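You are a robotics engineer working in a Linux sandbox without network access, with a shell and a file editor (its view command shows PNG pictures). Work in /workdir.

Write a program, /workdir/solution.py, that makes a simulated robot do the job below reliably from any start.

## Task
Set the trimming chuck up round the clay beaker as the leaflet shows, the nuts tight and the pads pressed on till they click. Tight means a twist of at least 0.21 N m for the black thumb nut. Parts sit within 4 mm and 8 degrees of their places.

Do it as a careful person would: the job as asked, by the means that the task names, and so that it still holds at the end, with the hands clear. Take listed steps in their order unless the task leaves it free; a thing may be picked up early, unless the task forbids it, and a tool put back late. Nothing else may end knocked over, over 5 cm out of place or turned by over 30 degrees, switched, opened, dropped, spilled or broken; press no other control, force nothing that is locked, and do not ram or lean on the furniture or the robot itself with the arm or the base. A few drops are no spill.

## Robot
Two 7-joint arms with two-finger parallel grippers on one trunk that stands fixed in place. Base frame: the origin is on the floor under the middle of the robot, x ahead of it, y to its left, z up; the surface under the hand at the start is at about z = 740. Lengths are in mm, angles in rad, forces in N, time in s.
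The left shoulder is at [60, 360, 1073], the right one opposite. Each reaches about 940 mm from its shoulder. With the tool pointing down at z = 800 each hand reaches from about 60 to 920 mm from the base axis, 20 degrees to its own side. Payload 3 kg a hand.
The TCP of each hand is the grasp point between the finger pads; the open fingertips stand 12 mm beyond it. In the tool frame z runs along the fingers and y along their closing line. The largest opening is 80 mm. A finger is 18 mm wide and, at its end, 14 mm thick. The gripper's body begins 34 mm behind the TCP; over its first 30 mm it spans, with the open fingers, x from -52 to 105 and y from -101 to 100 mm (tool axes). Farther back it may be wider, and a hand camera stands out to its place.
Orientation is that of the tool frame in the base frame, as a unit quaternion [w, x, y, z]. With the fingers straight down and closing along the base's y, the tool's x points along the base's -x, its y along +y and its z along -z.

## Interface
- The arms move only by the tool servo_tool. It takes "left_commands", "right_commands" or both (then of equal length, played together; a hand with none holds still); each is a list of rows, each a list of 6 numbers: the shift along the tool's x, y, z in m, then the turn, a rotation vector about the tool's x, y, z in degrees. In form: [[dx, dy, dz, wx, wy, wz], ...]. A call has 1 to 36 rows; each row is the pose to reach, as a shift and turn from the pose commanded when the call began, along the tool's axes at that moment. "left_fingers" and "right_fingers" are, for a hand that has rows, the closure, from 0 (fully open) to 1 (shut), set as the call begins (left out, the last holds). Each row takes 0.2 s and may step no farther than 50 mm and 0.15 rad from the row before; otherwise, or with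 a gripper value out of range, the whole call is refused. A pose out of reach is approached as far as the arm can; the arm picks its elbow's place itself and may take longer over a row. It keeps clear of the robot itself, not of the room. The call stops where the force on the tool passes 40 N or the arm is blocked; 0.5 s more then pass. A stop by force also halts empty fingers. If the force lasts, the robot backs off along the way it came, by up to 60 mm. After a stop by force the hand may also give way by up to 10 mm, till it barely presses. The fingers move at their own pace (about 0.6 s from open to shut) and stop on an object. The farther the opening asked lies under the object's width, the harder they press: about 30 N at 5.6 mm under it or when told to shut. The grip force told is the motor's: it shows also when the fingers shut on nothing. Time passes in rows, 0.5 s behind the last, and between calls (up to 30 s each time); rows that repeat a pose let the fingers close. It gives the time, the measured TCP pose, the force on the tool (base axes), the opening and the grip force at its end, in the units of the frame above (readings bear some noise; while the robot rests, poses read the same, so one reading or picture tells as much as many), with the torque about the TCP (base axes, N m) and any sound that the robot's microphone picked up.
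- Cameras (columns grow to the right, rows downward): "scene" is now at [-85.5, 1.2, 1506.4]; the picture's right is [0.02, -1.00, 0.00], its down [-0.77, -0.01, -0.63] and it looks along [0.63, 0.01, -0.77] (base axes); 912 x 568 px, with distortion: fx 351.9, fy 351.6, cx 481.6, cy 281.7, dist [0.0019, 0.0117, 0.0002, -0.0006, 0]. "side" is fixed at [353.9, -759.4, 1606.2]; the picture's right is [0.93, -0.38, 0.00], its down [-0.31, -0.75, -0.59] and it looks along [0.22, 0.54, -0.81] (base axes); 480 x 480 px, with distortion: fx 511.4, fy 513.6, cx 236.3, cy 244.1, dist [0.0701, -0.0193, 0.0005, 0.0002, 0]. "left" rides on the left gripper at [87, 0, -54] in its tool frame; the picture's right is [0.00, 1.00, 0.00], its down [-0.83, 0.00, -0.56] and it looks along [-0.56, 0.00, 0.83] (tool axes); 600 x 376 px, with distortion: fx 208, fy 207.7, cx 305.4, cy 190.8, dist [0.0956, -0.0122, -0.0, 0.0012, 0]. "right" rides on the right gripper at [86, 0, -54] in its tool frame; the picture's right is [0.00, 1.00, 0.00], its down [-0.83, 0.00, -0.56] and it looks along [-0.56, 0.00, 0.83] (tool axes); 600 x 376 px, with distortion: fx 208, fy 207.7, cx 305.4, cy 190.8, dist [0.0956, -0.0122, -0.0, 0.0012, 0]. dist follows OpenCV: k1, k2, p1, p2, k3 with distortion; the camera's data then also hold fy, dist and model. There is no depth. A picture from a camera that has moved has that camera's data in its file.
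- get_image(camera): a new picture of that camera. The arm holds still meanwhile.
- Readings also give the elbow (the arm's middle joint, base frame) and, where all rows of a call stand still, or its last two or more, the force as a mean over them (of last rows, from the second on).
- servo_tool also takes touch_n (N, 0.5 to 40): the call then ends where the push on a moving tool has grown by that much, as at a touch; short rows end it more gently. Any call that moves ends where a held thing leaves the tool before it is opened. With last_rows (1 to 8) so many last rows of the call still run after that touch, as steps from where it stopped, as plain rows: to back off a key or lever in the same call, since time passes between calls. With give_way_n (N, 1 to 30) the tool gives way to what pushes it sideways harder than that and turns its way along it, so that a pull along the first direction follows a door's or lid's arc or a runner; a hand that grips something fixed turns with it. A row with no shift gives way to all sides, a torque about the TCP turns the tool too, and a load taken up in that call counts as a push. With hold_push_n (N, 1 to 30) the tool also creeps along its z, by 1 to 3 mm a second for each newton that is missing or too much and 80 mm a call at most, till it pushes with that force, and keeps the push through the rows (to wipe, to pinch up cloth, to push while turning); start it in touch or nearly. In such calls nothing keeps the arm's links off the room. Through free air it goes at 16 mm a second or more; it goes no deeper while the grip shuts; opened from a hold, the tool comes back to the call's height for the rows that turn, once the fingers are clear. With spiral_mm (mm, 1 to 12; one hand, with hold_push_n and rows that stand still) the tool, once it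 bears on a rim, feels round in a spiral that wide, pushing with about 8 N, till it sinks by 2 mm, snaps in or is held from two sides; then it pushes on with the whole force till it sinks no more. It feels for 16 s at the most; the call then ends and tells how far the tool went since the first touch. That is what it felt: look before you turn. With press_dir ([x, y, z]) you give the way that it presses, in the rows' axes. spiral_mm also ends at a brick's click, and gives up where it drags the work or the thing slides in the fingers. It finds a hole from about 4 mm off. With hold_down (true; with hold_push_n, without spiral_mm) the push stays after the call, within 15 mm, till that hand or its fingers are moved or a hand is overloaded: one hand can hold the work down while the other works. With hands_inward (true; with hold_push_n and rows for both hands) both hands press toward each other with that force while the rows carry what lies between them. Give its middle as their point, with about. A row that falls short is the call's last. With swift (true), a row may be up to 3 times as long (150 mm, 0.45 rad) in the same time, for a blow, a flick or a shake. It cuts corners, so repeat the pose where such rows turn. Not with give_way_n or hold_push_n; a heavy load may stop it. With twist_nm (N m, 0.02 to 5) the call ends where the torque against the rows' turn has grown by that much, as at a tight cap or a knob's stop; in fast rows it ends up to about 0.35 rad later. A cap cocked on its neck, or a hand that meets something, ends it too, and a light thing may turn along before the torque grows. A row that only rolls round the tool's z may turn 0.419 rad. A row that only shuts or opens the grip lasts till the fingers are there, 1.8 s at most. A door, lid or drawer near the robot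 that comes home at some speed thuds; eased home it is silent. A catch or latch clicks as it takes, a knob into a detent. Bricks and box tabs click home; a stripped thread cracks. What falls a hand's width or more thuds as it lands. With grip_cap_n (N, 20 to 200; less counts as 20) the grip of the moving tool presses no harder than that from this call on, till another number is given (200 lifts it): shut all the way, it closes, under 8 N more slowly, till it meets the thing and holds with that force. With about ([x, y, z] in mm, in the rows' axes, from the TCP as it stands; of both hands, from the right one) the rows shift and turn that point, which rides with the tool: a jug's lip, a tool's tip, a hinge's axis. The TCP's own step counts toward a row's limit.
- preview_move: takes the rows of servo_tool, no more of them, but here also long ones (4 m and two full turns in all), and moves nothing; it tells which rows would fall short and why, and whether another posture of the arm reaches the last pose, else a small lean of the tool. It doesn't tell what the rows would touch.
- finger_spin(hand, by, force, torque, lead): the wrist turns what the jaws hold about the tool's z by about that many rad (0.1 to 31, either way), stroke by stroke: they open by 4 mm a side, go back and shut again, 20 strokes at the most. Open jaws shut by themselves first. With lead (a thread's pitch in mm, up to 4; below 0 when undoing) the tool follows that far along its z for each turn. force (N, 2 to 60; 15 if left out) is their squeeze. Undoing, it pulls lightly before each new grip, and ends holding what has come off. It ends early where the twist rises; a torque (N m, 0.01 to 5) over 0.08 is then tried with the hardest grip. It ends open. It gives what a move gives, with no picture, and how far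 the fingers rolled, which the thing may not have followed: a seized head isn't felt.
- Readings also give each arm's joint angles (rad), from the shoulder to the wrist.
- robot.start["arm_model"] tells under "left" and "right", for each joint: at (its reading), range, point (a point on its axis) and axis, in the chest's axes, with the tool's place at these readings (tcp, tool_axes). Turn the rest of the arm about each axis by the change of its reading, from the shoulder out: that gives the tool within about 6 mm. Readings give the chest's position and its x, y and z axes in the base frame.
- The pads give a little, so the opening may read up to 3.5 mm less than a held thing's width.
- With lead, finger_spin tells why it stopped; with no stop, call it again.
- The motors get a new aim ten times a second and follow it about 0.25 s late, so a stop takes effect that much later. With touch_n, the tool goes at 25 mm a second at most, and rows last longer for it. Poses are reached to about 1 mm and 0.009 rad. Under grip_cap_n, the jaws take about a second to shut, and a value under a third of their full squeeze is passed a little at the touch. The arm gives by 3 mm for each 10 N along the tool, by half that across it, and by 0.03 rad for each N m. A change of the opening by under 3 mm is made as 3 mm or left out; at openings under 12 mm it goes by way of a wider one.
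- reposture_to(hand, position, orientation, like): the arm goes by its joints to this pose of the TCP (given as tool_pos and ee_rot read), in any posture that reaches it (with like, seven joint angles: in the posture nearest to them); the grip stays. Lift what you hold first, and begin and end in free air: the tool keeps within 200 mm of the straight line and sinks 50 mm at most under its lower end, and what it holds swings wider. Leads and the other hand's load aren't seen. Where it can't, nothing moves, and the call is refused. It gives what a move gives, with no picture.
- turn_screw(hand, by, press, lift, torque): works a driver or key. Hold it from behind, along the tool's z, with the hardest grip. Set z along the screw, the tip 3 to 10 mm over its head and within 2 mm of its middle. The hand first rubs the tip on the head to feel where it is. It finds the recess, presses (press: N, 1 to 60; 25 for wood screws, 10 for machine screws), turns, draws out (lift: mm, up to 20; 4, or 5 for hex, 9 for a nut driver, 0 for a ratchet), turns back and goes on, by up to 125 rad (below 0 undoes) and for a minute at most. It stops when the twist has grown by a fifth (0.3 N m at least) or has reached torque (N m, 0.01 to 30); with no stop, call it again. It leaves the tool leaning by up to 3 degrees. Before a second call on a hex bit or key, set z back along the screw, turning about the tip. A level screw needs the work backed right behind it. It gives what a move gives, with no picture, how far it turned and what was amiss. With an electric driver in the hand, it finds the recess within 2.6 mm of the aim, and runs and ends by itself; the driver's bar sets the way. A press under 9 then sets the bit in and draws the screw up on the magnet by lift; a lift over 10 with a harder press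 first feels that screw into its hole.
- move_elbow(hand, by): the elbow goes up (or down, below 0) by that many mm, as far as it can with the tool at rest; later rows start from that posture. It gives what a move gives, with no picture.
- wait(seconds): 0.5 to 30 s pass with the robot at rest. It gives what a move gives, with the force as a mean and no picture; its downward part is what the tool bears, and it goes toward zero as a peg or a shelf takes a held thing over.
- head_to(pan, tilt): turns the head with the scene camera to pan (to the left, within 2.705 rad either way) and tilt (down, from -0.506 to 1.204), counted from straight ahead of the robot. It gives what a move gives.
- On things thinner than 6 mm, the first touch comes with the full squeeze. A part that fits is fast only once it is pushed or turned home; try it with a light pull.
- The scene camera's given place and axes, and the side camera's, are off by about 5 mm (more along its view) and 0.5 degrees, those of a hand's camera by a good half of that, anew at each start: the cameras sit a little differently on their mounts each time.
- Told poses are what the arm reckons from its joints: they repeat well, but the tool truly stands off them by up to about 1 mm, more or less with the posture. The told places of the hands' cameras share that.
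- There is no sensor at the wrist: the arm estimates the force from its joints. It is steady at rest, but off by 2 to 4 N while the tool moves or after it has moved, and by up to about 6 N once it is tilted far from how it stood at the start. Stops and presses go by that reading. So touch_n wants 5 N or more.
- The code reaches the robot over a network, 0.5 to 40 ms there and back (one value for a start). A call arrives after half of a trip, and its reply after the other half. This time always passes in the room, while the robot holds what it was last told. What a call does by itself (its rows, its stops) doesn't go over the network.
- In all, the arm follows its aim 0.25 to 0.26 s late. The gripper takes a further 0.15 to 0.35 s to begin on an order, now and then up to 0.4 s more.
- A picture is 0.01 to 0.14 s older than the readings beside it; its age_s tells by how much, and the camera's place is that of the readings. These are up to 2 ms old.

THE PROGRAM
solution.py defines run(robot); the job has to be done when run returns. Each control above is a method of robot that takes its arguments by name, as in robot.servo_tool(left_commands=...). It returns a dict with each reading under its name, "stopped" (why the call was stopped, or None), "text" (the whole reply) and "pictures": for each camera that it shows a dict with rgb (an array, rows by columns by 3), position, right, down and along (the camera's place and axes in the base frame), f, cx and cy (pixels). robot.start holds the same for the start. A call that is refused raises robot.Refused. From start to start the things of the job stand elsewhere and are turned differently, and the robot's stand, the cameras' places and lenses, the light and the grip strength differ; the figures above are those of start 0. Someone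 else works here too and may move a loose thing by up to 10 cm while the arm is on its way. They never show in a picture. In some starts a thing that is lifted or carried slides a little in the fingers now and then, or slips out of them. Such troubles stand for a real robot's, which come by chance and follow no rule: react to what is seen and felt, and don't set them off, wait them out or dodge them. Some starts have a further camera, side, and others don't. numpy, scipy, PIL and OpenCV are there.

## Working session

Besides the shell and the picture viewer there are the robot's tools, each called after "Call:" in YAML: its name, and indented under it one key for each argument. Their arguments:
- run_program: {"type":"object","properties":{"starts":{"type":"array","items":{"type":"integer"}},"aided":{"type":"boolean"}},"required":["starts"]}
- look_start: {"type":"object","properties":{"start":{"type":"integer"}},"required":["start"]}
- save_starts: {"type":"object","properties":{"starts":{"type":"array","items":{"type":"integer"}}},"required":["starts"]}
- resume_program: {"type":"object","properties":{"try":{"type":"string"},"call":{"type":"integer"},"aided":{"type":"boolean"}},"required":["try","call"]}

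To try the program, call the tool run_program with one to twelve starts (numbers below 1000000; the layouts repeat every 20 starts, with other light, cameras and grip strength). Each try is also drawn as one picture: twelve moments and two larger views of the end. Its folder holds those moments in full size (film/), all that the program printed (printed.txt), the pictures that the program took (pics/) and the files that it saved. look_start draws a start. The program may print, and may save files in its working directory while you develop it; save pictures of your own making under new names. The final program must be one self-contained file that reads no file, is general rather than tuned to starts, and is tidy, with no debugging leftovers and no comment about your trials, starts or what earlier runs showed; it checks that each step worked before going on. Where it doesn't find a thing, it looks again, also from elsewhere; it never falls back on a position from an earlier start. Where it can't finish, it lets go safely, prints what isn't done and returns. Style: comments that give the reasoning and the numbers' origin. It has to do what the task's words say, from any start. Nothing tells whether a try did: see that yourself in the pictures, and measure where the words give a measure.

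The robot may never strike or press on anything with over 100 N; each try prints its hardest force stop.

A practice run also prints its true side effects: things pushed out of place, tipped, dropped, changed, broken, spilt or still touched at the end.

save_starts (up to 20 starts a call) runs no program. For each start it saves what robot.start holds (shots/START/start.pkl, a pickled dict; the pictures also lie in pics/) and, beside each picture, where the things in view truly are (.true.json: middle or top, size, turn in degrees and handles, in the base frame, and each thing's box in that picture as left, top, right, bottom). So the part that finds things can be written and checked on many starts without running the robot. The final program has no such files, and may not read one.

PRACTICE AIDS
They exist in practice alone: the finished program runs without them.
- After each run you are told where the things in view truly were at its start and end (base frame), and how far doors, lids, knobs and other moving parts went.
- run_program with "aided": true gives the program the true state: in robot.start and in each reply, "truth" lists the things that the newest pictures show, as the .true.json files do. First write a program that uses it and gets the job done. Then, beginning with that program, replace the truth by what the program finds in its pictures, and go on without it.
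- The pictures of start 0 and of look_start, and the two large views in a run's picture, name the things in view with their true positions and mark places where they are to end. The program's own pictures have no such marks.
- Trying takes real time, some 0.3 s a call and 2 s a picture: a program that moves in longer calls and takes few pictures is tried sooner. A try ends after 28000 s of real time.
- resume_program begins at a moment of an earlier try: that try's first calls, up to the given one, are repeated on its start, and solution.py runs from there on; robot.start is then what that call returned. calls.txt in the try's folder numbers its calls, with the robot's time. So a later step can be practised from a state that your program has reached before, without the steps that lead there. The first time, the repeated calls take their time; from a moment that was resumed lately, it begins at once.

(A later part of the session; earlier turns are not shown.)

```bash
cd /workdir && cat src/60_planning.py src/20_parts.py
```

```text
# ----------------------------------------------------------------------------
# Choosing grips. Everything on the bench stands on it, so a hand that is clear in some pose
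# can also come straight down to that pose: only the end poses need checking.
# ----------------------------------------------------------------------------

# The arm takes the part with the tool at `pick` and the fingers opened so wide, and brings it to `frame`.
Plan = collections.namedtuple('Plan', 'cost arm part pick opening frame')
RELEASE = 8  # the fingers open this much wider than a part to let it go
UPRIGHT = np.eye(3)


def on_side(part):
    """The rotation of a round part that lies, or of a jaw that stands on end."""
    return turn(Y, 105 if part.kind is CONE else 90)


def finger_tip_depth(pitch):
    """How far the pads' lowest corner (12 mm ahead of the TCP, 9 mm aside) lies under the TCP."""
    return 12 * np.cos(np.radians(pitch)) + 9 * abs(np.sin(np.radians(pitch)))


def reach_cost(arm, tool, obstacles):
    """What speaks against this tool pose for the arm and the hand's body; infinite if it can't be."""
    joints = arm.posture(tool)
    if joints is None:
        return np.inf
    _, points, axes = arm.chain(joints)
    # The wrist and the forearm lie within 60 mm of these points.
    wrist = np.vstack([points[4] + np.outer((-50, 0, 50), axes[5]), steps(points[4], points[3], 80)])
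    room = min(clearance(wrist, obstacles, 75) - 60, clearance(to_world(tool, HAND_SKIN), obstacles))
    slack = np.minimum(joints - arm.model['range'][:, 0], arm.model['range'][:, 1] - joints).min()
    straight = ramp(-joints[3], -1.2, -0.85) + ramp(-joints[5], -0.4, -0.18)
    cost = 2 * straight + abs(joints[2]) + abs(joints[4]) / 3 + 2 * ramp(-slack, -0.5, -0.15)
    across = ramp(-arm.sign * tool[1, 3], 0, 400)  # toward the other arm, which waits on its own side
    return np.inf if room < 4 else cost + 2 * across + 2 * ramp(-room, -12, -4)


def finger_room(tool, opening, obstacles):
    return clearance(to_world(tool, finger_skin(round(opening))), obstacles)


def on_edge(part):
    """Whether it is a jaw on its narrow side. That is gripped by its faces and stood on end, and can then be laid flat."""
    return part.kind is JAW and abs(part.frame[2, 1]) > 0.7


def width_of(part):
    return np.ptp(JAW.band) if on_edge(part) else part.kind.width


def grips(bench, part, pitches, rolls=(0,)):
    """Ways to hold the part, in groups that differ only in the side from which the hand comes."""
    kind, frame = part.kind, part.frame
    if on_edge(part):
        frame = frame @ pose(kind.shape.middle, turn(X, -90 * np.sign(frame[2, 1]))) @ pose((kind.width / 2 - kind.band[1]) * Z)
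    if kind is JAW:
        centres, sides = [(x, 0, kind.grips[0]) for x in (0, 15, -15, 28, -28)], (0, 180)
    else:
        # The sides include those from which a lying part can be held, or one that stands close by the rack.
        tilt = angle(part.axis, Z)
        frame = pose(frame[:3, 3], swing(Z, part.axis) @ turn(Z, heading(part.axis if tilt > 5 else bench.board[:3, 0])))
        centres, sides = [(0, 0, height) for height in kind.grips], range(0, 360, 15)
    choices = [((pitch / 17) ** 2 + 0.6 * rank + abs(roll) / 3, centre, pitch, roll)
               for rank, centre in enumerate(centres) for pitch in pitches for roll in rolls]
    for cost, centre, pitch, roll in sorted(choices):
        group = []
        for side in sides:
            tool = frame @ pose(centre + (finger_tip_depth(pitch) - 12) * Z, attitude(side, pitch) @ turn(X, roll))
            lean = angle(tool[:3, 2], -Z)
            if lean > 62 or abs(tool[2, 1]) > 0.45:
                continue
            tips = to_world(tool, finger_skin(round(width_of(part) + 10)))
            tool[2, 3] += max(0, 1.2 - np.min(tips[:, 2] - np.minimum(bench.ground(tips), part.middle[2] + 6)))
            line = to_local(tool, to_world(frame, np.linspace(*[(*centre[:2], end) for end in kind.band], 50)))
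            held = np.mean((np.abs(line[:, 0]) < 9) & (line[:, 2] > -7) & (line[:, 2] < 12)) * np.ptp(kind.band)
            if held > min(4.5, 0.55 * np.ptp(kind.band)):
                group.append((lean / 40 + 2 * (1 - min(held / min(10, np.ptp(kind.band)), 1)), tool))
        yield cost, group


def best_picks(bench, arm, part, group, least_room=1.0):
    """The two cheapest tool poses of the group that the arm can take, as (cost, tool, opening)."""
    obstacles, near = bench.obstacles(), bench.things(part) + bench.bystanders + bench.floors[1:]
    if part.kind is WASHER:
        near = [body for body in near if body.shape is not PEG or np.linalg.norm(body.middle - part.middle) > 20]
    picks = []
    for cost, tool in group:
        rooms = [(finger_room(tool, width_of(part) + spare, near), spare) for spare in (12, 6)]
        # The pads may land up to a millimetre off, on a neighbour as on the part itself.
        room, spare = max(rooms, key=lambda pair: min(pair[0], pair[1] / 2))
        if room > least_room:
            cost += 2 * ramp(-min(room, spare / 2), -5, -1) + reach_cost(arm, tool, obstacles)
            cost += 2 * sum(np.linalg.norm(strain_of(tool, failed, np.zeros(3))) < 25 for failed in bench.failed_picks)
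            picks.append((cost, tool, width_of(part) + spare))
    return sorted([pick for pick in picks if pick[0] < np.inf], key=lambda pick: pick[0])[:2]


def placing_cost(bench, arm, part, pick, frame, fall):
    """What speaks against bringing the part to this pose. It may be let go up to `fall` above it."""
    tool, obstacles = frame @ inverse(part.frame) @ pick, bench.obstacles(part)
    for height in np.arange(1, fall + 1.1, 2):
        room = finger_room(shifted(tool, height * Z), part.kind.width + RELEASE, obstacles)
        if room > 1:
            twist = abs(arm.bearing(tool)[0] - arm.bearing(pick)[0])
            return height / 3 + ramp(-room, -4, -1) + twist / 200 + reach_cost(arm, tool, obstacles)
    return np.inf


def turned_frames(frame, step):
    return [frame @ pose(rotation=turn(Z, yaw)) for yaw in range(0, 360, step)]


def plan_fitting(bench, arms, part, frame):
    """The best plan that takes the part straight to its place, or None."""
    kind, best = part.kind, None
    steepest, fall = {POST: 50, PAD: 45, NUT: 40}.get(kind, 30), 0 if kind in (PAD, NUT) else 6
    frames = [frame] if kind is JAW else turned_frames(frame, 15)
    for base, group in grips(bench, part, range(-steepest, steepest + 1, 5)):
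        if best and base + 1.5 > best.cost:
            break
        for arm in arms:
            for cost, pick, opening in best_picks(bench, arm, part, group):
                for end in frames if not best or base + cost < best.cost else ():
                    total = base + cost + placing_cost(bench, arm, part, pick, end, fall)
                    if total < (best.cost if best else np.inf):
                        best = Plan(total, arm, part, pick, opening, end)
    return best


def plan_either_way(bench, arms, part, frame):
    """The same, where either end of a lying part may become its top."""
    plan = plan_fitting(bench, arms, part, frame)
    if plan is None and part.either_way and angle(part.axis, Z) > 55:
        part.frame = reversed_pose(part, X).frame
        plan = plan_fitting(bench, arms, part, frame)
    return plan


def free_spots(bench, part, shunned):
    """Level places with room round them, away from the shunned things; roomy ones in easy reach first."""
    spots = [to_world(bench.board, (x, y, 0)) for x in range(-145, 110, 40) for y in range(-320, 321, 40)]
    if part.kind in (CONE, WASHER, NUT, PAD, SPINNER):  # at the plate's rim the hand can lean far
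        spots += [to_world(bench.plate.frame @ station, (-95, 0, SEAT)) for station in STATIONS]
    others, ranked = [body for body in bench.things(part) if body is not bench.plate], []
    for spot in spots:
        room = clearance(spot[None] + 8 * Z, others, 90)
        if spot[2] < PLATE_TOP:
            room = min(room, np.linalg.norm((spot - bench.plate.middle)[:2]) - 120)
        if room > max(part.shape.radius + 14, 32) and clearance(spot[None], shunned, 130) >= 130:
            ranked.append((np.hypot(spot[0] - 520, spot[1] / 2) + np.linalg.norm(spot - part.middle) / 4 - 2 * room, spot))
    return [spot for _, spot in sorted(ranked, key=lambda pair: pair[0])]


def hand_up(part, pick, rotation):
    """The part's rotation, with a round part spun about its axis till the hand that holds it so is uppermost."""
    reach = (pick[:3, 2] - pick[:3, 0] / 100) @ part.frame[:3, :3]  # along the axis, the camera's side decides
    return rotation if part.kind is JAW else rotation @ turn(Z, heading(-rotation[2]) - heading(reach))


def plans_to_lay_down(bench, arm, part, pick, opening, rotation, spots):
    """Plans that put the part, held so, on one of the spots with this rotation, and turned as suits the arm."""
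    rotation = hand_up(part, pick, rotation)
    # The fingertips may reach under a part on its side. It then drops the last bit, and can't roll off between them.
    tips, skin = (to_local(part.frame, points) @ rotation[2] for points in (to_world(pick, finger_skin(30)), part.skin))
    fall = np.clip(skin.min() - tips.min() + 0.5, 0, 12 if abs(rotation[2, 2]) < 0.5 else 0)
    for spot in spots[:6] + [spot for spot in spots[6:] if spot[2] > PLATE_TOP]:
        frames = [shifted(bench.rested(part.kind, spot, turn(Z, yaw) @ rotation).frame, fall * Z) for yaw in range(0, 360, 30)]
        costs = [placing_cost(bench, arm, part, pick, frame, 0) for frame in frames]
        yield from (Plan(costs[i], arm, part, pick, opening, frames[i]) for i in np.argsort(costs)[:4] if costs[i] < 5)


def plans_to_shift(bench, arms, part, rotation, rolls=(0,), shunned=(), least_room=1.0):
    """Plans that take the part up and put it on a free spot with this rotation."""
    spots = free_spots(bench, part, shunned)
    picks = [(base + cost, arm, pick, opening) for base, group in grips(bench, part, range(-140, 141, 10), rolls)
             for arm in arms for cost, pick, opening in best_picks(bench, arm, part, group, least_room)]

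    def ease(pick):
        """The turn of the part is best shared evenly between the leans at both ends."""
        cost, _, tool, _ = pick
        reaches = tool[:3, 2], hand_up(part, tool, rotation) @ part.frame[:3, :3].T @ tool[:3, 2]
        return sum(angle(reach, -Z) ** 2 for reach in reaches) / 17 ** 2 + cost / 2

    for _, arm, pick, opening in sorted(picks, key=ease)[:8]:
        yield from plans_to_lay_down(bench, arm, part, pick, opening, rotation, spots)


def plans_to_prepare(bench, arms, parts, frame):
    """Plans for parts that can't go straight to their place: they get a better pose, or more room."""
    def leads_on(plan, onward):
        before, plan.part.frame = plan.part.frame, plan.frame
        found = onward(plan.part)
        plan.part.frame = before
        return found

    def fits(part):
        return plan_either_way(bench, arms, part, frame) is not None

    def fits_or_stands(part):
        return fits(part) or any(plans_to_shift(bench, arms, part, UPRIGHT))

    for part in parts:
        plans = itertools.islice(plans_to_shift(bench, arms, part, on_side(part) if part.kind is POST else UPRIGHT), 8)
        yield from (plan for plan in plans if leads_on(plan, fits))
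    for part in parts:
        neighbours = sorted((body for body in bench.loose if body is not part and body.kind not in (POST, WASHER)),
                            key=lambda body: np.linalg.norm(body.middle - part.middle) - body.shape.radius)
        for other in neighbours:
            if np.linalg.norm(other.middle - part.middle) < 70 + 1.5 * other.shape.radius:
                yield from plans_to_shift(bench, arms, other, UPRIGHT, shunned=[part])
    for part in parts:
        if angle(part.axis, Z) > 50:
            plans = itertools.islice(plans_to_shift(bench, arms, part, on_side(part)), 12)
            yield from (plan for plan in plans if leads_on(plan, fits_or_stands))
    # Last, a grip that sits askew or brushes a neighbour will do to bring a part into the open as it is.
    for (rolls, least_room), part in itertools.product((((-15, 15), 1.0), ((0,), -1.5)), parts):
        yield from plans_to_shift(bench, arms, part, part.frame[:3, :3], rolls, least_room=least_room)


def nut_grip(foot, yaw, pitch):
    """The pads, 19 mm long, cover the nut's rim both where its thread begins and where it ends."""
    return pose(foot + (NUT.grips[0] + 3 + finger_tip_depth(pitch) - 12) * Z, attitude(yaw, pitch))


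def plan_strokes(bench, arms, nut, foot):
    """An arm, a pitch, and the yaws from and to which it can turn the nut about its stud; or None."""
    obstacles, best = bench.obstacles(nut), (-np.inf, None)
    for pitch, arm in itertools.product(sorted(range(-30, 31, 5), key=abs), arms):
        if best[0] > 140 - 2 * abs(pitch) and pitch:
            break
        yaws = arm.easy_yaw(foot) + np.arange(160, -161, -10)  # clockwise is toward lower yaws
        costs = np.array([reach_cost(arm, nut_grip(foot, yaw, pitch), obstacles) for yaw in yaws])
        for first, last in itertools.combinations(range(len(yaws)), 2):
            worth = 10 * (last - first) - 2 * abs(pitch) - 15 * costs[first:last + 1].max() - abs(first + last - 32) / 9
            if 4 <= last - first <= 16 and worth > best[0]:
                best = worth, (arm, pitch, yaws[first], yaws[last])
    return best[1]


def plan_push(bench, arms, point):
    """An arm, and the tool pose in which its shut fingertips stand on the point."""
    choices = []
    for arm, yaw, pitch in itertools.product(arms, range(0, 360, 30), (0, 10, -10)):
        tool = pose(point, attitude(yaw, pitch)) @ pose(-12 * Z)
        way = np.linalg.norm(arm.tool[:3, 3] - point) / 200 + abs(arm.bearing(tool)[0] - arm.bearing(arm.tool)[0]) / 200
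        choices.append((reach_cost(arm, tool, bench.obstacles()) + abs(pitch) / 3 + way, arm, tool))
    return min(choices, key=lambda choice: choice[0])[1:]


def plan_looks(bench, arms, part):
    """Two arms and tool poses from which the part is seen closely, plainly and from different sides."""
    others, obstacles = bench.things(part), bench.obstacles()
    points = part.skin[::7]
    choices = []
    for arm, yaw, ahead in itertools.product(arms, range(0, 360, 30), (0, 50, 100, -40)):
        for height in (40, 65, 90, 120):
            tool = pose(part.middle + (height + part.shape.radius) * Z, attitude(yaw)) @ pose(ahead * X)
            eye = to_world(tool, arm.mount[:3, 3])
            cost = np.linalg.norm(eye - part.middle) / 40 + angle(part.middle - eye, tool[:3, :3] @ arm.mount[:3, 2]) / 15
            choices.append((cost + abs(arm.bearing(tool)[0] - arm.easy_yaw(tool[:3, 3])) / 100, arm, tool, eye))

    @functools.cache
    def hindrance(index):
        _, arm, tool, eye = choices[index]
        if clearance(to_world(tool, arm.skin(FULL_OPENING)), obstacles) < 15:
            return np.inf
        return reach_cost(arm, tool, obstacles) + 8 * hidden(eye, points, others).mean()

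    def cheapest(extra):
        best = np.inf, None
        for cost, index in sorted((choice[0] + extra(choice), index) for index, choice in enumerate(choices)):
            if cost < best[0]:
                best = min(best, (cost + hindrance(index), index), key=lambda pair: pair[0])
        if best[1] is None:
            raise Mishap(f'the {part.kind.name} is out of reach')
        return choices[best[1]]

    first = cheapest(lambda choice: 0)
    side = (first[3] - part.middle) * (1, 1, 0)
    second = cheapest(lambda choice: abs(angle((choice[3] - part.middle) * (1, 1, 0), side) - 90) / 12
                      + 3 * (choice[1] is not first[1]))
    return first[1:3], second[1:3]


# ----------------------------------------------------------------------------
# The kit and the gripper, as measured in pictures.
# A part's origin is the middle of its foot, and its z points up once it is set up.
# ----------------------------------------------------------------------------

TABLE_TOP, BOARD_TOP, PLATE_TOP = 740.0, 752.0, 780.7
SEAT = 1.3  # parts come to rest this far above the plate's top as the cameras see it
STUD_CIRCLE, STUD_HEIGHT, PIN_HEIGHT = 94.3, 44.5, 30.2
JAW_STUD_HOLE, JAW_POST_HOLE = 22.5, -29.1
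STATIONS = [pose(rotation=turn(Z, degrees)) for degrees in (0, 120, 240)]


def lathe(*outline):
    return Shape(Lathe(outline))


def rod(radius, height, at=(0, 0, 0)):
    return Lathe([(0, 0), (radius, 0), (radius, height - 1), (radius - 1, height), (0, height)], at)


PINS = [rod(4, PIN_HEIGHT)] + [rod(3.9, STUD_HEIGHT, to_world(station, STUD_CIRCLE * X)) for station in STATIONS]
RAILS = [Block((45.9, side * 15.4, 0), (109.6, side * 18, 5), station) for station in STATIONS for side in (1, -1)]
PINS_AND_RAILS = Shape(*PINS, *RAILS)
PLATE = Shape(Lathe([(0, -11.4), (120, -11.4), (120, 0), (0, 0)]), *PINS, *RAILS, spacing=3)


def ramp(value, low, high):
    return np.clip((value - low) / (high - low), 0, 1)


# How well a pixel fits a colour, from 0 to 1. Red and yellow are log ratios of red to green and of green
# to blue, with the plate as white (the bench's wood has about 0.17 and 0.22); light is the log ratio to the wood.
COLOURS = {
    'blue': lambda red, yellow, light: ramp(-yellow, 0.1, 0.3) * ramp(-red, 0, 0.15),
    'red': lambda red, yellow, light: ramp(red, 0.5, 0.7),
    'orange': lambda red, yellow, light: ramp(red, 0.35, 0.5),
    'brass': lambda red, yellow, light: ramp(yellow - red, 0.45, 0.7),
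    'tan': lambda red, yellow, light: (ramp(red + yellow, 0.55, 0.72) * ramp(-red, -0.7, -0.55)
                                       * ramp(red - yellow, -0.9, -0.7)),
    'grey': lambda red, yellow, light: ramp(-red - yellow, -0.27, -0.15) * ramp(yellow, -0.25, -0.12),
    'black': lambda red, yellow, light: COLOURS['grey'](red, yellow, light) * ramp(-light, -0.1, 0.2),
    'white': lambda red, yellow, light: np.maximum(ramp(-red - yellow, -0.42, -0.25) * ramp(light, 0.15, 0.4),
                                                   COLOURS['grey'](red, yellow, light) * ramp(light, -0.5, -0.2)),
}


class Kind:
    """A kind of part. The fingers hold it by a band of heights, where it is widest, with the TCP at one of `grips`."""

    def __init__(self, name, count, colour, shape, width, band, grips, reversible=False):
        self.name, self.count, self.colour, self.shape = name, count, colour, shape
        self.width, self.band, self.grips, self.reversible = width, band, grips, reversible
        self.shade = 'grey' if colour in ('black', 'white') else colour  # what its colour may be taken for


MAT = Kind('cork mat', 1, 'tan', lathe((4.6, 0), (28.8, 0), (28.8, 11), (4.6, 11)),
           width=58, band=(0, 12), grips=(14,), reversible=True)
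CONE = Kind('cone', 1, 'tan', lathe((4.5, 0), (22.5, 0), (22.5, 12), (15.5, 36.8), (4.5, 36.8)),
            width=45, band=(0, 13), grips=(15,))
JAW = Kind('jaw', 3, 'blue',
           Shape(Block((-40.5, -14, 0), (40.5, 14, 17.6), bores=((JAW_POST_HOLE, 5.3), (JAW_STUD_HOLE, 4.6)))),
           width=28, band=(0, 18), grips=(18.5,), reversible=True)
WASHER = Kind('washer', 3, 'white', lathe((5.1, 0), (12, 0), (12, 3.4), (5.1, 3.4)),
              width=24, band=(0, 4), grips=(10.5, 8), reversible=True)
NUT = Kind('thumb nut', 3, 'black', lathe((3.9, 0), (8.5, 0), (8.5, 5.8), (14.7, 5.8), (14.7, 16.7), (3.9, 16.7)),
           width=29, band=(6, 17), grips=(15,))
POST = Kind('post', 3, 'grey', lathe((0, 0), (3.8, 0), (4.85, 1.2), (4.85, 68.8), (3.8, 70), (0, 70)),
            width=10, band=(1, 69), grips=(58, 65, 46, 35, 24, 12, 5), reversible=True)
PAD = Kind('pad', 3, 'red',
           lathe((5.5, 0), (10, 0), (11.45, 0.8), (11.45, 21.9), (9.3, 26.1), (0, 26.1), (0, 16), (5.5, 16)),
           width=23, band=(1, 22), grips=(16, 22))
BEAKER = Kind('beaker', 1, 'grey',
              lathe((24.5, 0), (28.8, 0), (28.8, 76), (22, 88), (16.3, 88), (16.3, 82), (0, 82), (0, 76), (24.5, 72)),
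              width=57.5, band=(0, 76), grips=(80, 68, 25))
SPINNER = Kind('spinner', 1, 'brass',
               lathe((0, 0), (12.6, 0), (14.1, 2.5), (14.1, 16.6), (12.6, 19.4), (7.9, 19.4), (6.5, 17.4), (0, 17.4)),
               width=28, band=(0, 16), grips=(19,))
STEEL = POST, WASHER

# The table and the kit's board, round the plate's middle, with the rack for the posts and the pegs for the washers.
TABLE_LOW, TABLE_HIGH = np.array([-220, -675]), np.array([550, 675])
BOARD_LOW, BOARD_HIGH = np.array([-180, -370]), np.array([140, 370])
RACK_HOLES = [(90, y, 0) for y in (-190, -245, -300)]
PEGS = [(15, y, 0) for y in (-170, -220, -270)]
RACK = Shape(Block((-324, -110, 0), (-166, -70, 22), pose(rotation=turn(Z, 90)), [(y, 5.5) for _, y, _ in RACK_HOLES]))
PEG = lathe((0, 0), (7, 0), (7, 12), (3.5, 12), (3.5, 19), (0, 19))
# The leaflet is an A3 card that leans back by 34 degrees; the block is a little larger and steeper.
LEAFLET = Shape(Block((0, -225, 0), (40, 225, 315), pose(rotation=turn(Y, 31))), spacing=50)


@functools.cache
def fingers(opening):
    """Both fingers in the tool frame: the pads, and the shanks that splay out behind them."""
    pieces = ((9, 0, 14, -7, 12), (10, 4, 22, -20, -7), (11, 10, 27, -36, -20))
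    return Shape(*[Block((-x, side * (opening / 2 + inner), back), (x, side * (opening / 2 + outer), front))
                   for x, inner, outer, back, front in pieces for side in (1, -1)])


# The gripper's body, the box on its back, the camera, its stalk and the wrist's flange.
HAND = Shape(Block((-24, -102, -60), (24, 102, -34)), Block((-31, -102, -113), (31, 102, -60)),
             Block((-52, -17, -84), (-25, 17, -47)),
             Block((-14, -21, -14), (14, 21, 14), pose((95, 0, -67), turn(Y, -34))),
             Block((-40, -12, -8), (30, 12, 8), pose((62, 0, -82), turn(Y, -25))),
             Block((-42, -42, -160), (42, 42, -113)))
HAND_SKIN = np.vstack([block.skin(9) for block in HAND.solids])


@functools.cache
def finger_skin(opening):
    return np.vstack([block.skin(4.7) for block in fingers(opening).solids])


def finger_edges(opening):
    """The lines on the finger pads that the hand's own camera sees clearly, as edge samples."""
    lines = (((8.54, 1.5, 9.72), (8.54, 12, 9.72)), ((-8.54, 3, -5.56), (-8.54, 7, -5.56)),
             ((8.54, 9.46, -2.5), (8.54, 9.46, 10.5)), ((-7, 8.2, -5.56), (7, 8.2, -5.56)),
             ((8.54, 14.5, -2.5), (8.54, 14.3, 10.5)))
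    ends = [(np.array(line) + opening / 2 * Y) * (1, side, 1) for line in lines for side in (1, -1)]
    return np.vstack([edge_samples(np.linspace(a, b, 10), unit(b - a), X, X, CREASE) for a, b in ends])
```

```bash
cd /workdir && cat src/10_geometry.py
```

```text
import collections
import functools
import itertools

import cv2
import numpy as np
from scipy import linalg, ndimage, spatial, stats
from scipy.spatial.transform import Rotation

# ----------------------------------------------------------------------------
# Geometry. Lengths are in mm, angles in degrees; a pose is a 4 x 4 matrix.
# ----------------------------------------------------------------------------

X, Y, Z = np.eye(3)


def unit(v):
    return v / np.maximum(np.linalg.norm(v, axis=-1, keepdims=True), 1e-9)


def turn(axis, degrees=1.0):
    """Rotation matrix about the axis by its length times the angle."""
    return Rotation.from_rotvec(np.radians(degrees) * np.asarray(axis, float)).as_matrix()


def turn_vector(matrix):
    return np.degrees(Rotation.from_matrix(matrix).as_rotvec())


def angle(a, b):
    return np.degrees(np.arccos(np.clip(np.sum(unit(a) * unit(b), -1), -1, 1)))


def heading(v):
    return np.degrees(np.arctan2(v[..., 1], v[..., 0]))


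def swing(a, b):
    """The shortest rotation that takes direction a to direction b."""
    axis = np.cross(a, b)
    if np.linalg.norm(axis) < 1e-6:
        axis = np.cross(a, X if abs(a[0]) < 0.9 else Y)
    return turn(unit(axis), angle(a, b))


def pose(position=(0, 0, 0), rotation=np.eye(3)):
    result = np.eye(4)
    result[:3, :3], result[:3, 3] = rotation, position
    return result


def shifted(frame, by):
    return pose(frame[:3, 3] + by, frame[:3, :3])


def inverse(frame):
    return pose(-frame[:3, 3] @ frame[:3, :3], frame[:3, :3].T)


def to_world(frame, points):
    return np.asarray(points) @ frame[:3, :3].T + frame[:3, 3]


def to_local(frame, points):
    return (np.asarray(points) - frame[:3, 3]) @ frame[:3, :3]


def steps(start, end, spacing):
    """Points in the middles of equal pieces of a line."""
    start, end = np.asarray(start, float), np.asarray(end, float)
    count = max(1, int(round(np.linalg.norm(end - start) / spacing + 0.03)))
    return start + (np.arange(count)[:, None] + 0.5) / count * (end - start)


# An edge is kept as samples: point, tangent, the normals of its two faces, and its kind.
# A smooth edge shows only where it is the outline, a crease also where both faces are seen.
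SMOOTH, CREASE = 0, 1


def edge_samples(points, tangent, first, second, kind):
    columns = [np.broadcast_to(c, points.shape) for c in (points, tangent, first, second)]
    return np.column_stack(columns + [np.full(len(points), kind)])


class Lathe:
    """A solid of revolution; its outline is a list of (radius, height), counter-clockwise."""

    GRID, MARGIN = 0.25, 12.0

    def __init__(self, outline, at=(0, 0, 0)):
        self.outline, self.at = np.array(outline, float), np.array(at, float)
        radius, heights = self.outline[:, 0].max(), self.outline[:, 1]
        self.low = self.at + (-radius, -radius, heights.min())
        self.high = self.at + (radius, radius, heights.max())
        self.table = None

    def edges(self, spacing, facets):
        start, end = self.outline, np.roll(self.outline, -1, 0)
        normals = unit((end - start)[:, ::-1] * (1, -1))

        def ring(rz, phi):
            return np.stack([rz[0] * np.cos(phi), rz[0] * np.sin(phi), rz[1] + 0 * phi], -1)

        found = []
        for i, corner in enumerate(start):
            if corner[0] > 0:
                count = max(12, int(round(2 * np.pi * corner[0] / spacing)))
                phi = np.arange(count) * 2 * np.pi / count
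                kind = CREASE if angle(normals[i - 1], normals[i]) > 25 else SMOOTH
                found.append(edge_samples(self.at + ring(corner, phi), ring((1, 0), phi + np.pi / 2),
                                          ring(normals[i - 1], phi), ring(normals[i], phi), kind))
            if normals[i, 0] > 0.3:
                half = np.pi / facets
                phi = np.arange(facets) * 2 * half
                for rz in steps(corner, end[i], spacing):
                    found.append(edge_samples(self.at + ring(rz, phi), ring(unit(end[i] - corner), phi),
                                              ring(normals[i], phi - half), ring(normals[i], phi + half), SMOOTH))
        return np.vstack(found)

    def distance(self, points):
        """Signed distance, looked up in a table over radius and height."""
        origin = np.array([0, self.outline[:, 1].min() - self.MARGIN])
        if self.table is None:
            corners = (self.outline - origin) / self.GRID
            inside = np.zeros((corners.max(0) + self.MARGIN / self.GRID).astype(int)[::-1], np.uint8)
            cv2.fillPoly(inside, [np.round(corners).astype(np.int32)], 1)
            self.table = self.GRID * (ndimage.distance_transform_edt(1 - inside)
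                                      - np.maximum(ndimage.distance_transform_edt(inside) - 1, 0))
        p = points - self.at
        cell = np.stack([p[..., 2] - origin[1], np.hypot(p[..., 0], p[..., 1])], -1) / self.GRID
        held = np.clip(np.round(cell), 0, np.array(self.table.shape) - 1)
        index = held.astype(int)
        return np.where(np.abs(cell - held).max(-1) > 1,
                        self.MARGIN + self.GRID * np.linalg.norm(cell - held, axis=-1),
                        self.table[index[..., 0], index[..., 1]])


class Block:
    """A box between two corners, in a frame of its own. Bores (x, radius) run along its z."""

    def __init__(self, low, high, frame=np.eye(4), bores=()):
        low, high = np.minimum(low, high), np.maximum(low, high)
        self.half, self.frame, self.bores = (high - low) / 2, frame @ pose((low + high) / 2), bores
        self.bore_origin = -(low + high) / 2 * X
        corners = to_world(self.frame, self.half * list(itertools.product((-1, 1), repeat=3)))
        self.low, self.high = corners.min(0), corners.max(0)

    def edges(self, spacing, facets):
        found = []
        for along, a, b in ((X, Y, Z), (Y, Z, X), (Z, X, Y)):
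            for first, second in itertools.product((a, -a), (b, -b)):
                middle, reach = (first + second) * self.half, along * self.half
                found.append(edge_samples(steps(middle - reach, middle + reach, spacing), along, first, second, CREASE))
        for (x, radius), face in itertools.product(self.bores, (Z, -Z)):
            phi = np.arange(facets // 2) * 4 * np.pi / facets
            out = np.column_stack([np.cos(phi), np.sin(phi), 0 * phi])
            rim = self.bore_origin + x * X + radius * out + face * self.half
            found.append(edge_samples(rim, np.cross(Z, out), face, face, CREASE))
        found = np.vstack(found)
        found[:, :12] = (found[:, :12].reshape(-1, 3) @ self.frame[:3, :3].T).reshape(-1, 12)
        found[:, :3] += self.frame[:3, 3]
        return found

    def distance(self, points):
        p = to_local(self.frame, points)
        over = np.abs(p) - self.half
        result = np.linalg.norm(np.maximum(over, 0), axis=-1) + np.minimum(over.max(-1), 0)
        for x, radius in self.bores:
            result = np.maximum(result, radius - np.hypot(p[..., 0] - self.bore_origin[0] - x, p[..., 1]))
        return result

    def skin(self, spacing):
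        """Points all over the surface."""
        axes = [np.linspace(-h, h, int(np.ceil(2 * h / spacing)) + 1) for h in self.half]
        points = np.stack(np.meshgrid(*axes), -1).reshape(-1, 3)
        return to_world(self.frame, points[(np.abs(points) > self.half - 1e-6).any(1)])


class Squashed:
    """A solid, narrowed along a direction to a share of its width."""

    def __init__(self, solid, direction, share):
        self.solid, self.low, self.high = solid, solid.low, solid.high
        self.matrix = np.eye(3) - (1 - share) * np.outer(direction, direction)

    def edges(self, spacing, facets):
        found = self.solid.edges(spacing, facets)
        return np.column_stack([found[:, :3] @ self.matrix, found[:, 3:]])

    def distance(self, points):
        return self.solid.distance(points @ np.linalg.inv(self.matrix))


class Heap:
    """Something crumpled, known only by the cells of a level grid that it covers. It rises from its border."""

    def __init__(self, grid, covered, slope):
        self.low, self.cell = grid[0, 0], grid[1, 0, 0] - grid[0, 0, 0]
        self.heights = slope * self.cell * ndimage.distance_transform_edt(covered)
        self.high = grid[-1, -1] + self.heights.max() * Z

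    def distance(self, points):
        p = points - self.low
        i, j = (np.clip(np.round(p[..., k] / self.cell), 0, self.heights.shape[k] - 1).astype(int) for k in (0, 1))
        return np.where(self.heights[i, j] > 0, p[..., 2] - self.heights[i, j], np.inf)


class Shape:
    """A union of solids, with samples of its edges for fitting it to pictures."""

    def __init__(self, *solids, spacing=1.5):
        self.solids, self.spacing = solids, spacing
        self.low, self.high = np.min([s.low for s in solids], 0), np.max([s.high for s in solids], 0)
        self.middle, self.radius = (self.low + self.high) / 2, np.linalg.norm(self.high - self.low) / 2
        self.sampled = {}

    def edges(self, coarse=False):
        if coarse not in self.sampled:
            spacing, facets = (2 * self.spacing, 24) if coarse else (self.spacing, 60)
            self.sampled[coarse] = np.vstack([s.edges(spacing, facets) for s in self.solids])
        return self.sampled[coarse]

    def hulls(self):
        """For each solid, the points that span it."""
        clouds = [solid.edges(self.spacing, 12)[:, :3] for solid in self.solids]
        return [cloud[spatial.ConvexHull(cloud).vertices] for cloud in clouds]

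    def distance(self, points):
        return np.min([s.distance(points) for s in self.solids], 0)


class Body:
    """A shape somewhere in the room."""

    def __init__(self, shape, frame, kind=None):
        self.shape, self.frame, self.kind = shape, frame, kind
        self.least_score = 0.42  # what pictures must give for it to count as still there
        self.either_way = kind and kind.reversible  # whether either end may become its top

    @property
    def middle(self):
        return to_world(self.frame, self.shape.middle)

    @property
    def axis(self):
        return self.frame[:3, 2]

    @property
    def skin(self):
        return to_world(self.frame, self.shape.edges(coarse=True)[:, :3])

    @property
    def top(self):
        """The middle of its upper face, if it stands upright."""
        return to_world(self.frame, self.shape.high[2] * Z)

    def distance(self, points, within=np.inf):
        """Signed distance of the points; those clearly farther off than `within` get that value."""
        local = to_local(self.frame, points)
        near = ((local > self.shape.low - within) & (local < self.shape.high + within)).all(-1)
        result = np.full(local.shape[:-1], float(within))
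        if near.any():
            result[near] = np.minimum(self.shape.distance(local[near]), within)
        return result


def clearance(points, bodies, within=15.0):
    return min([body.distance(points, within).min() for body in bodies], default=within)
```

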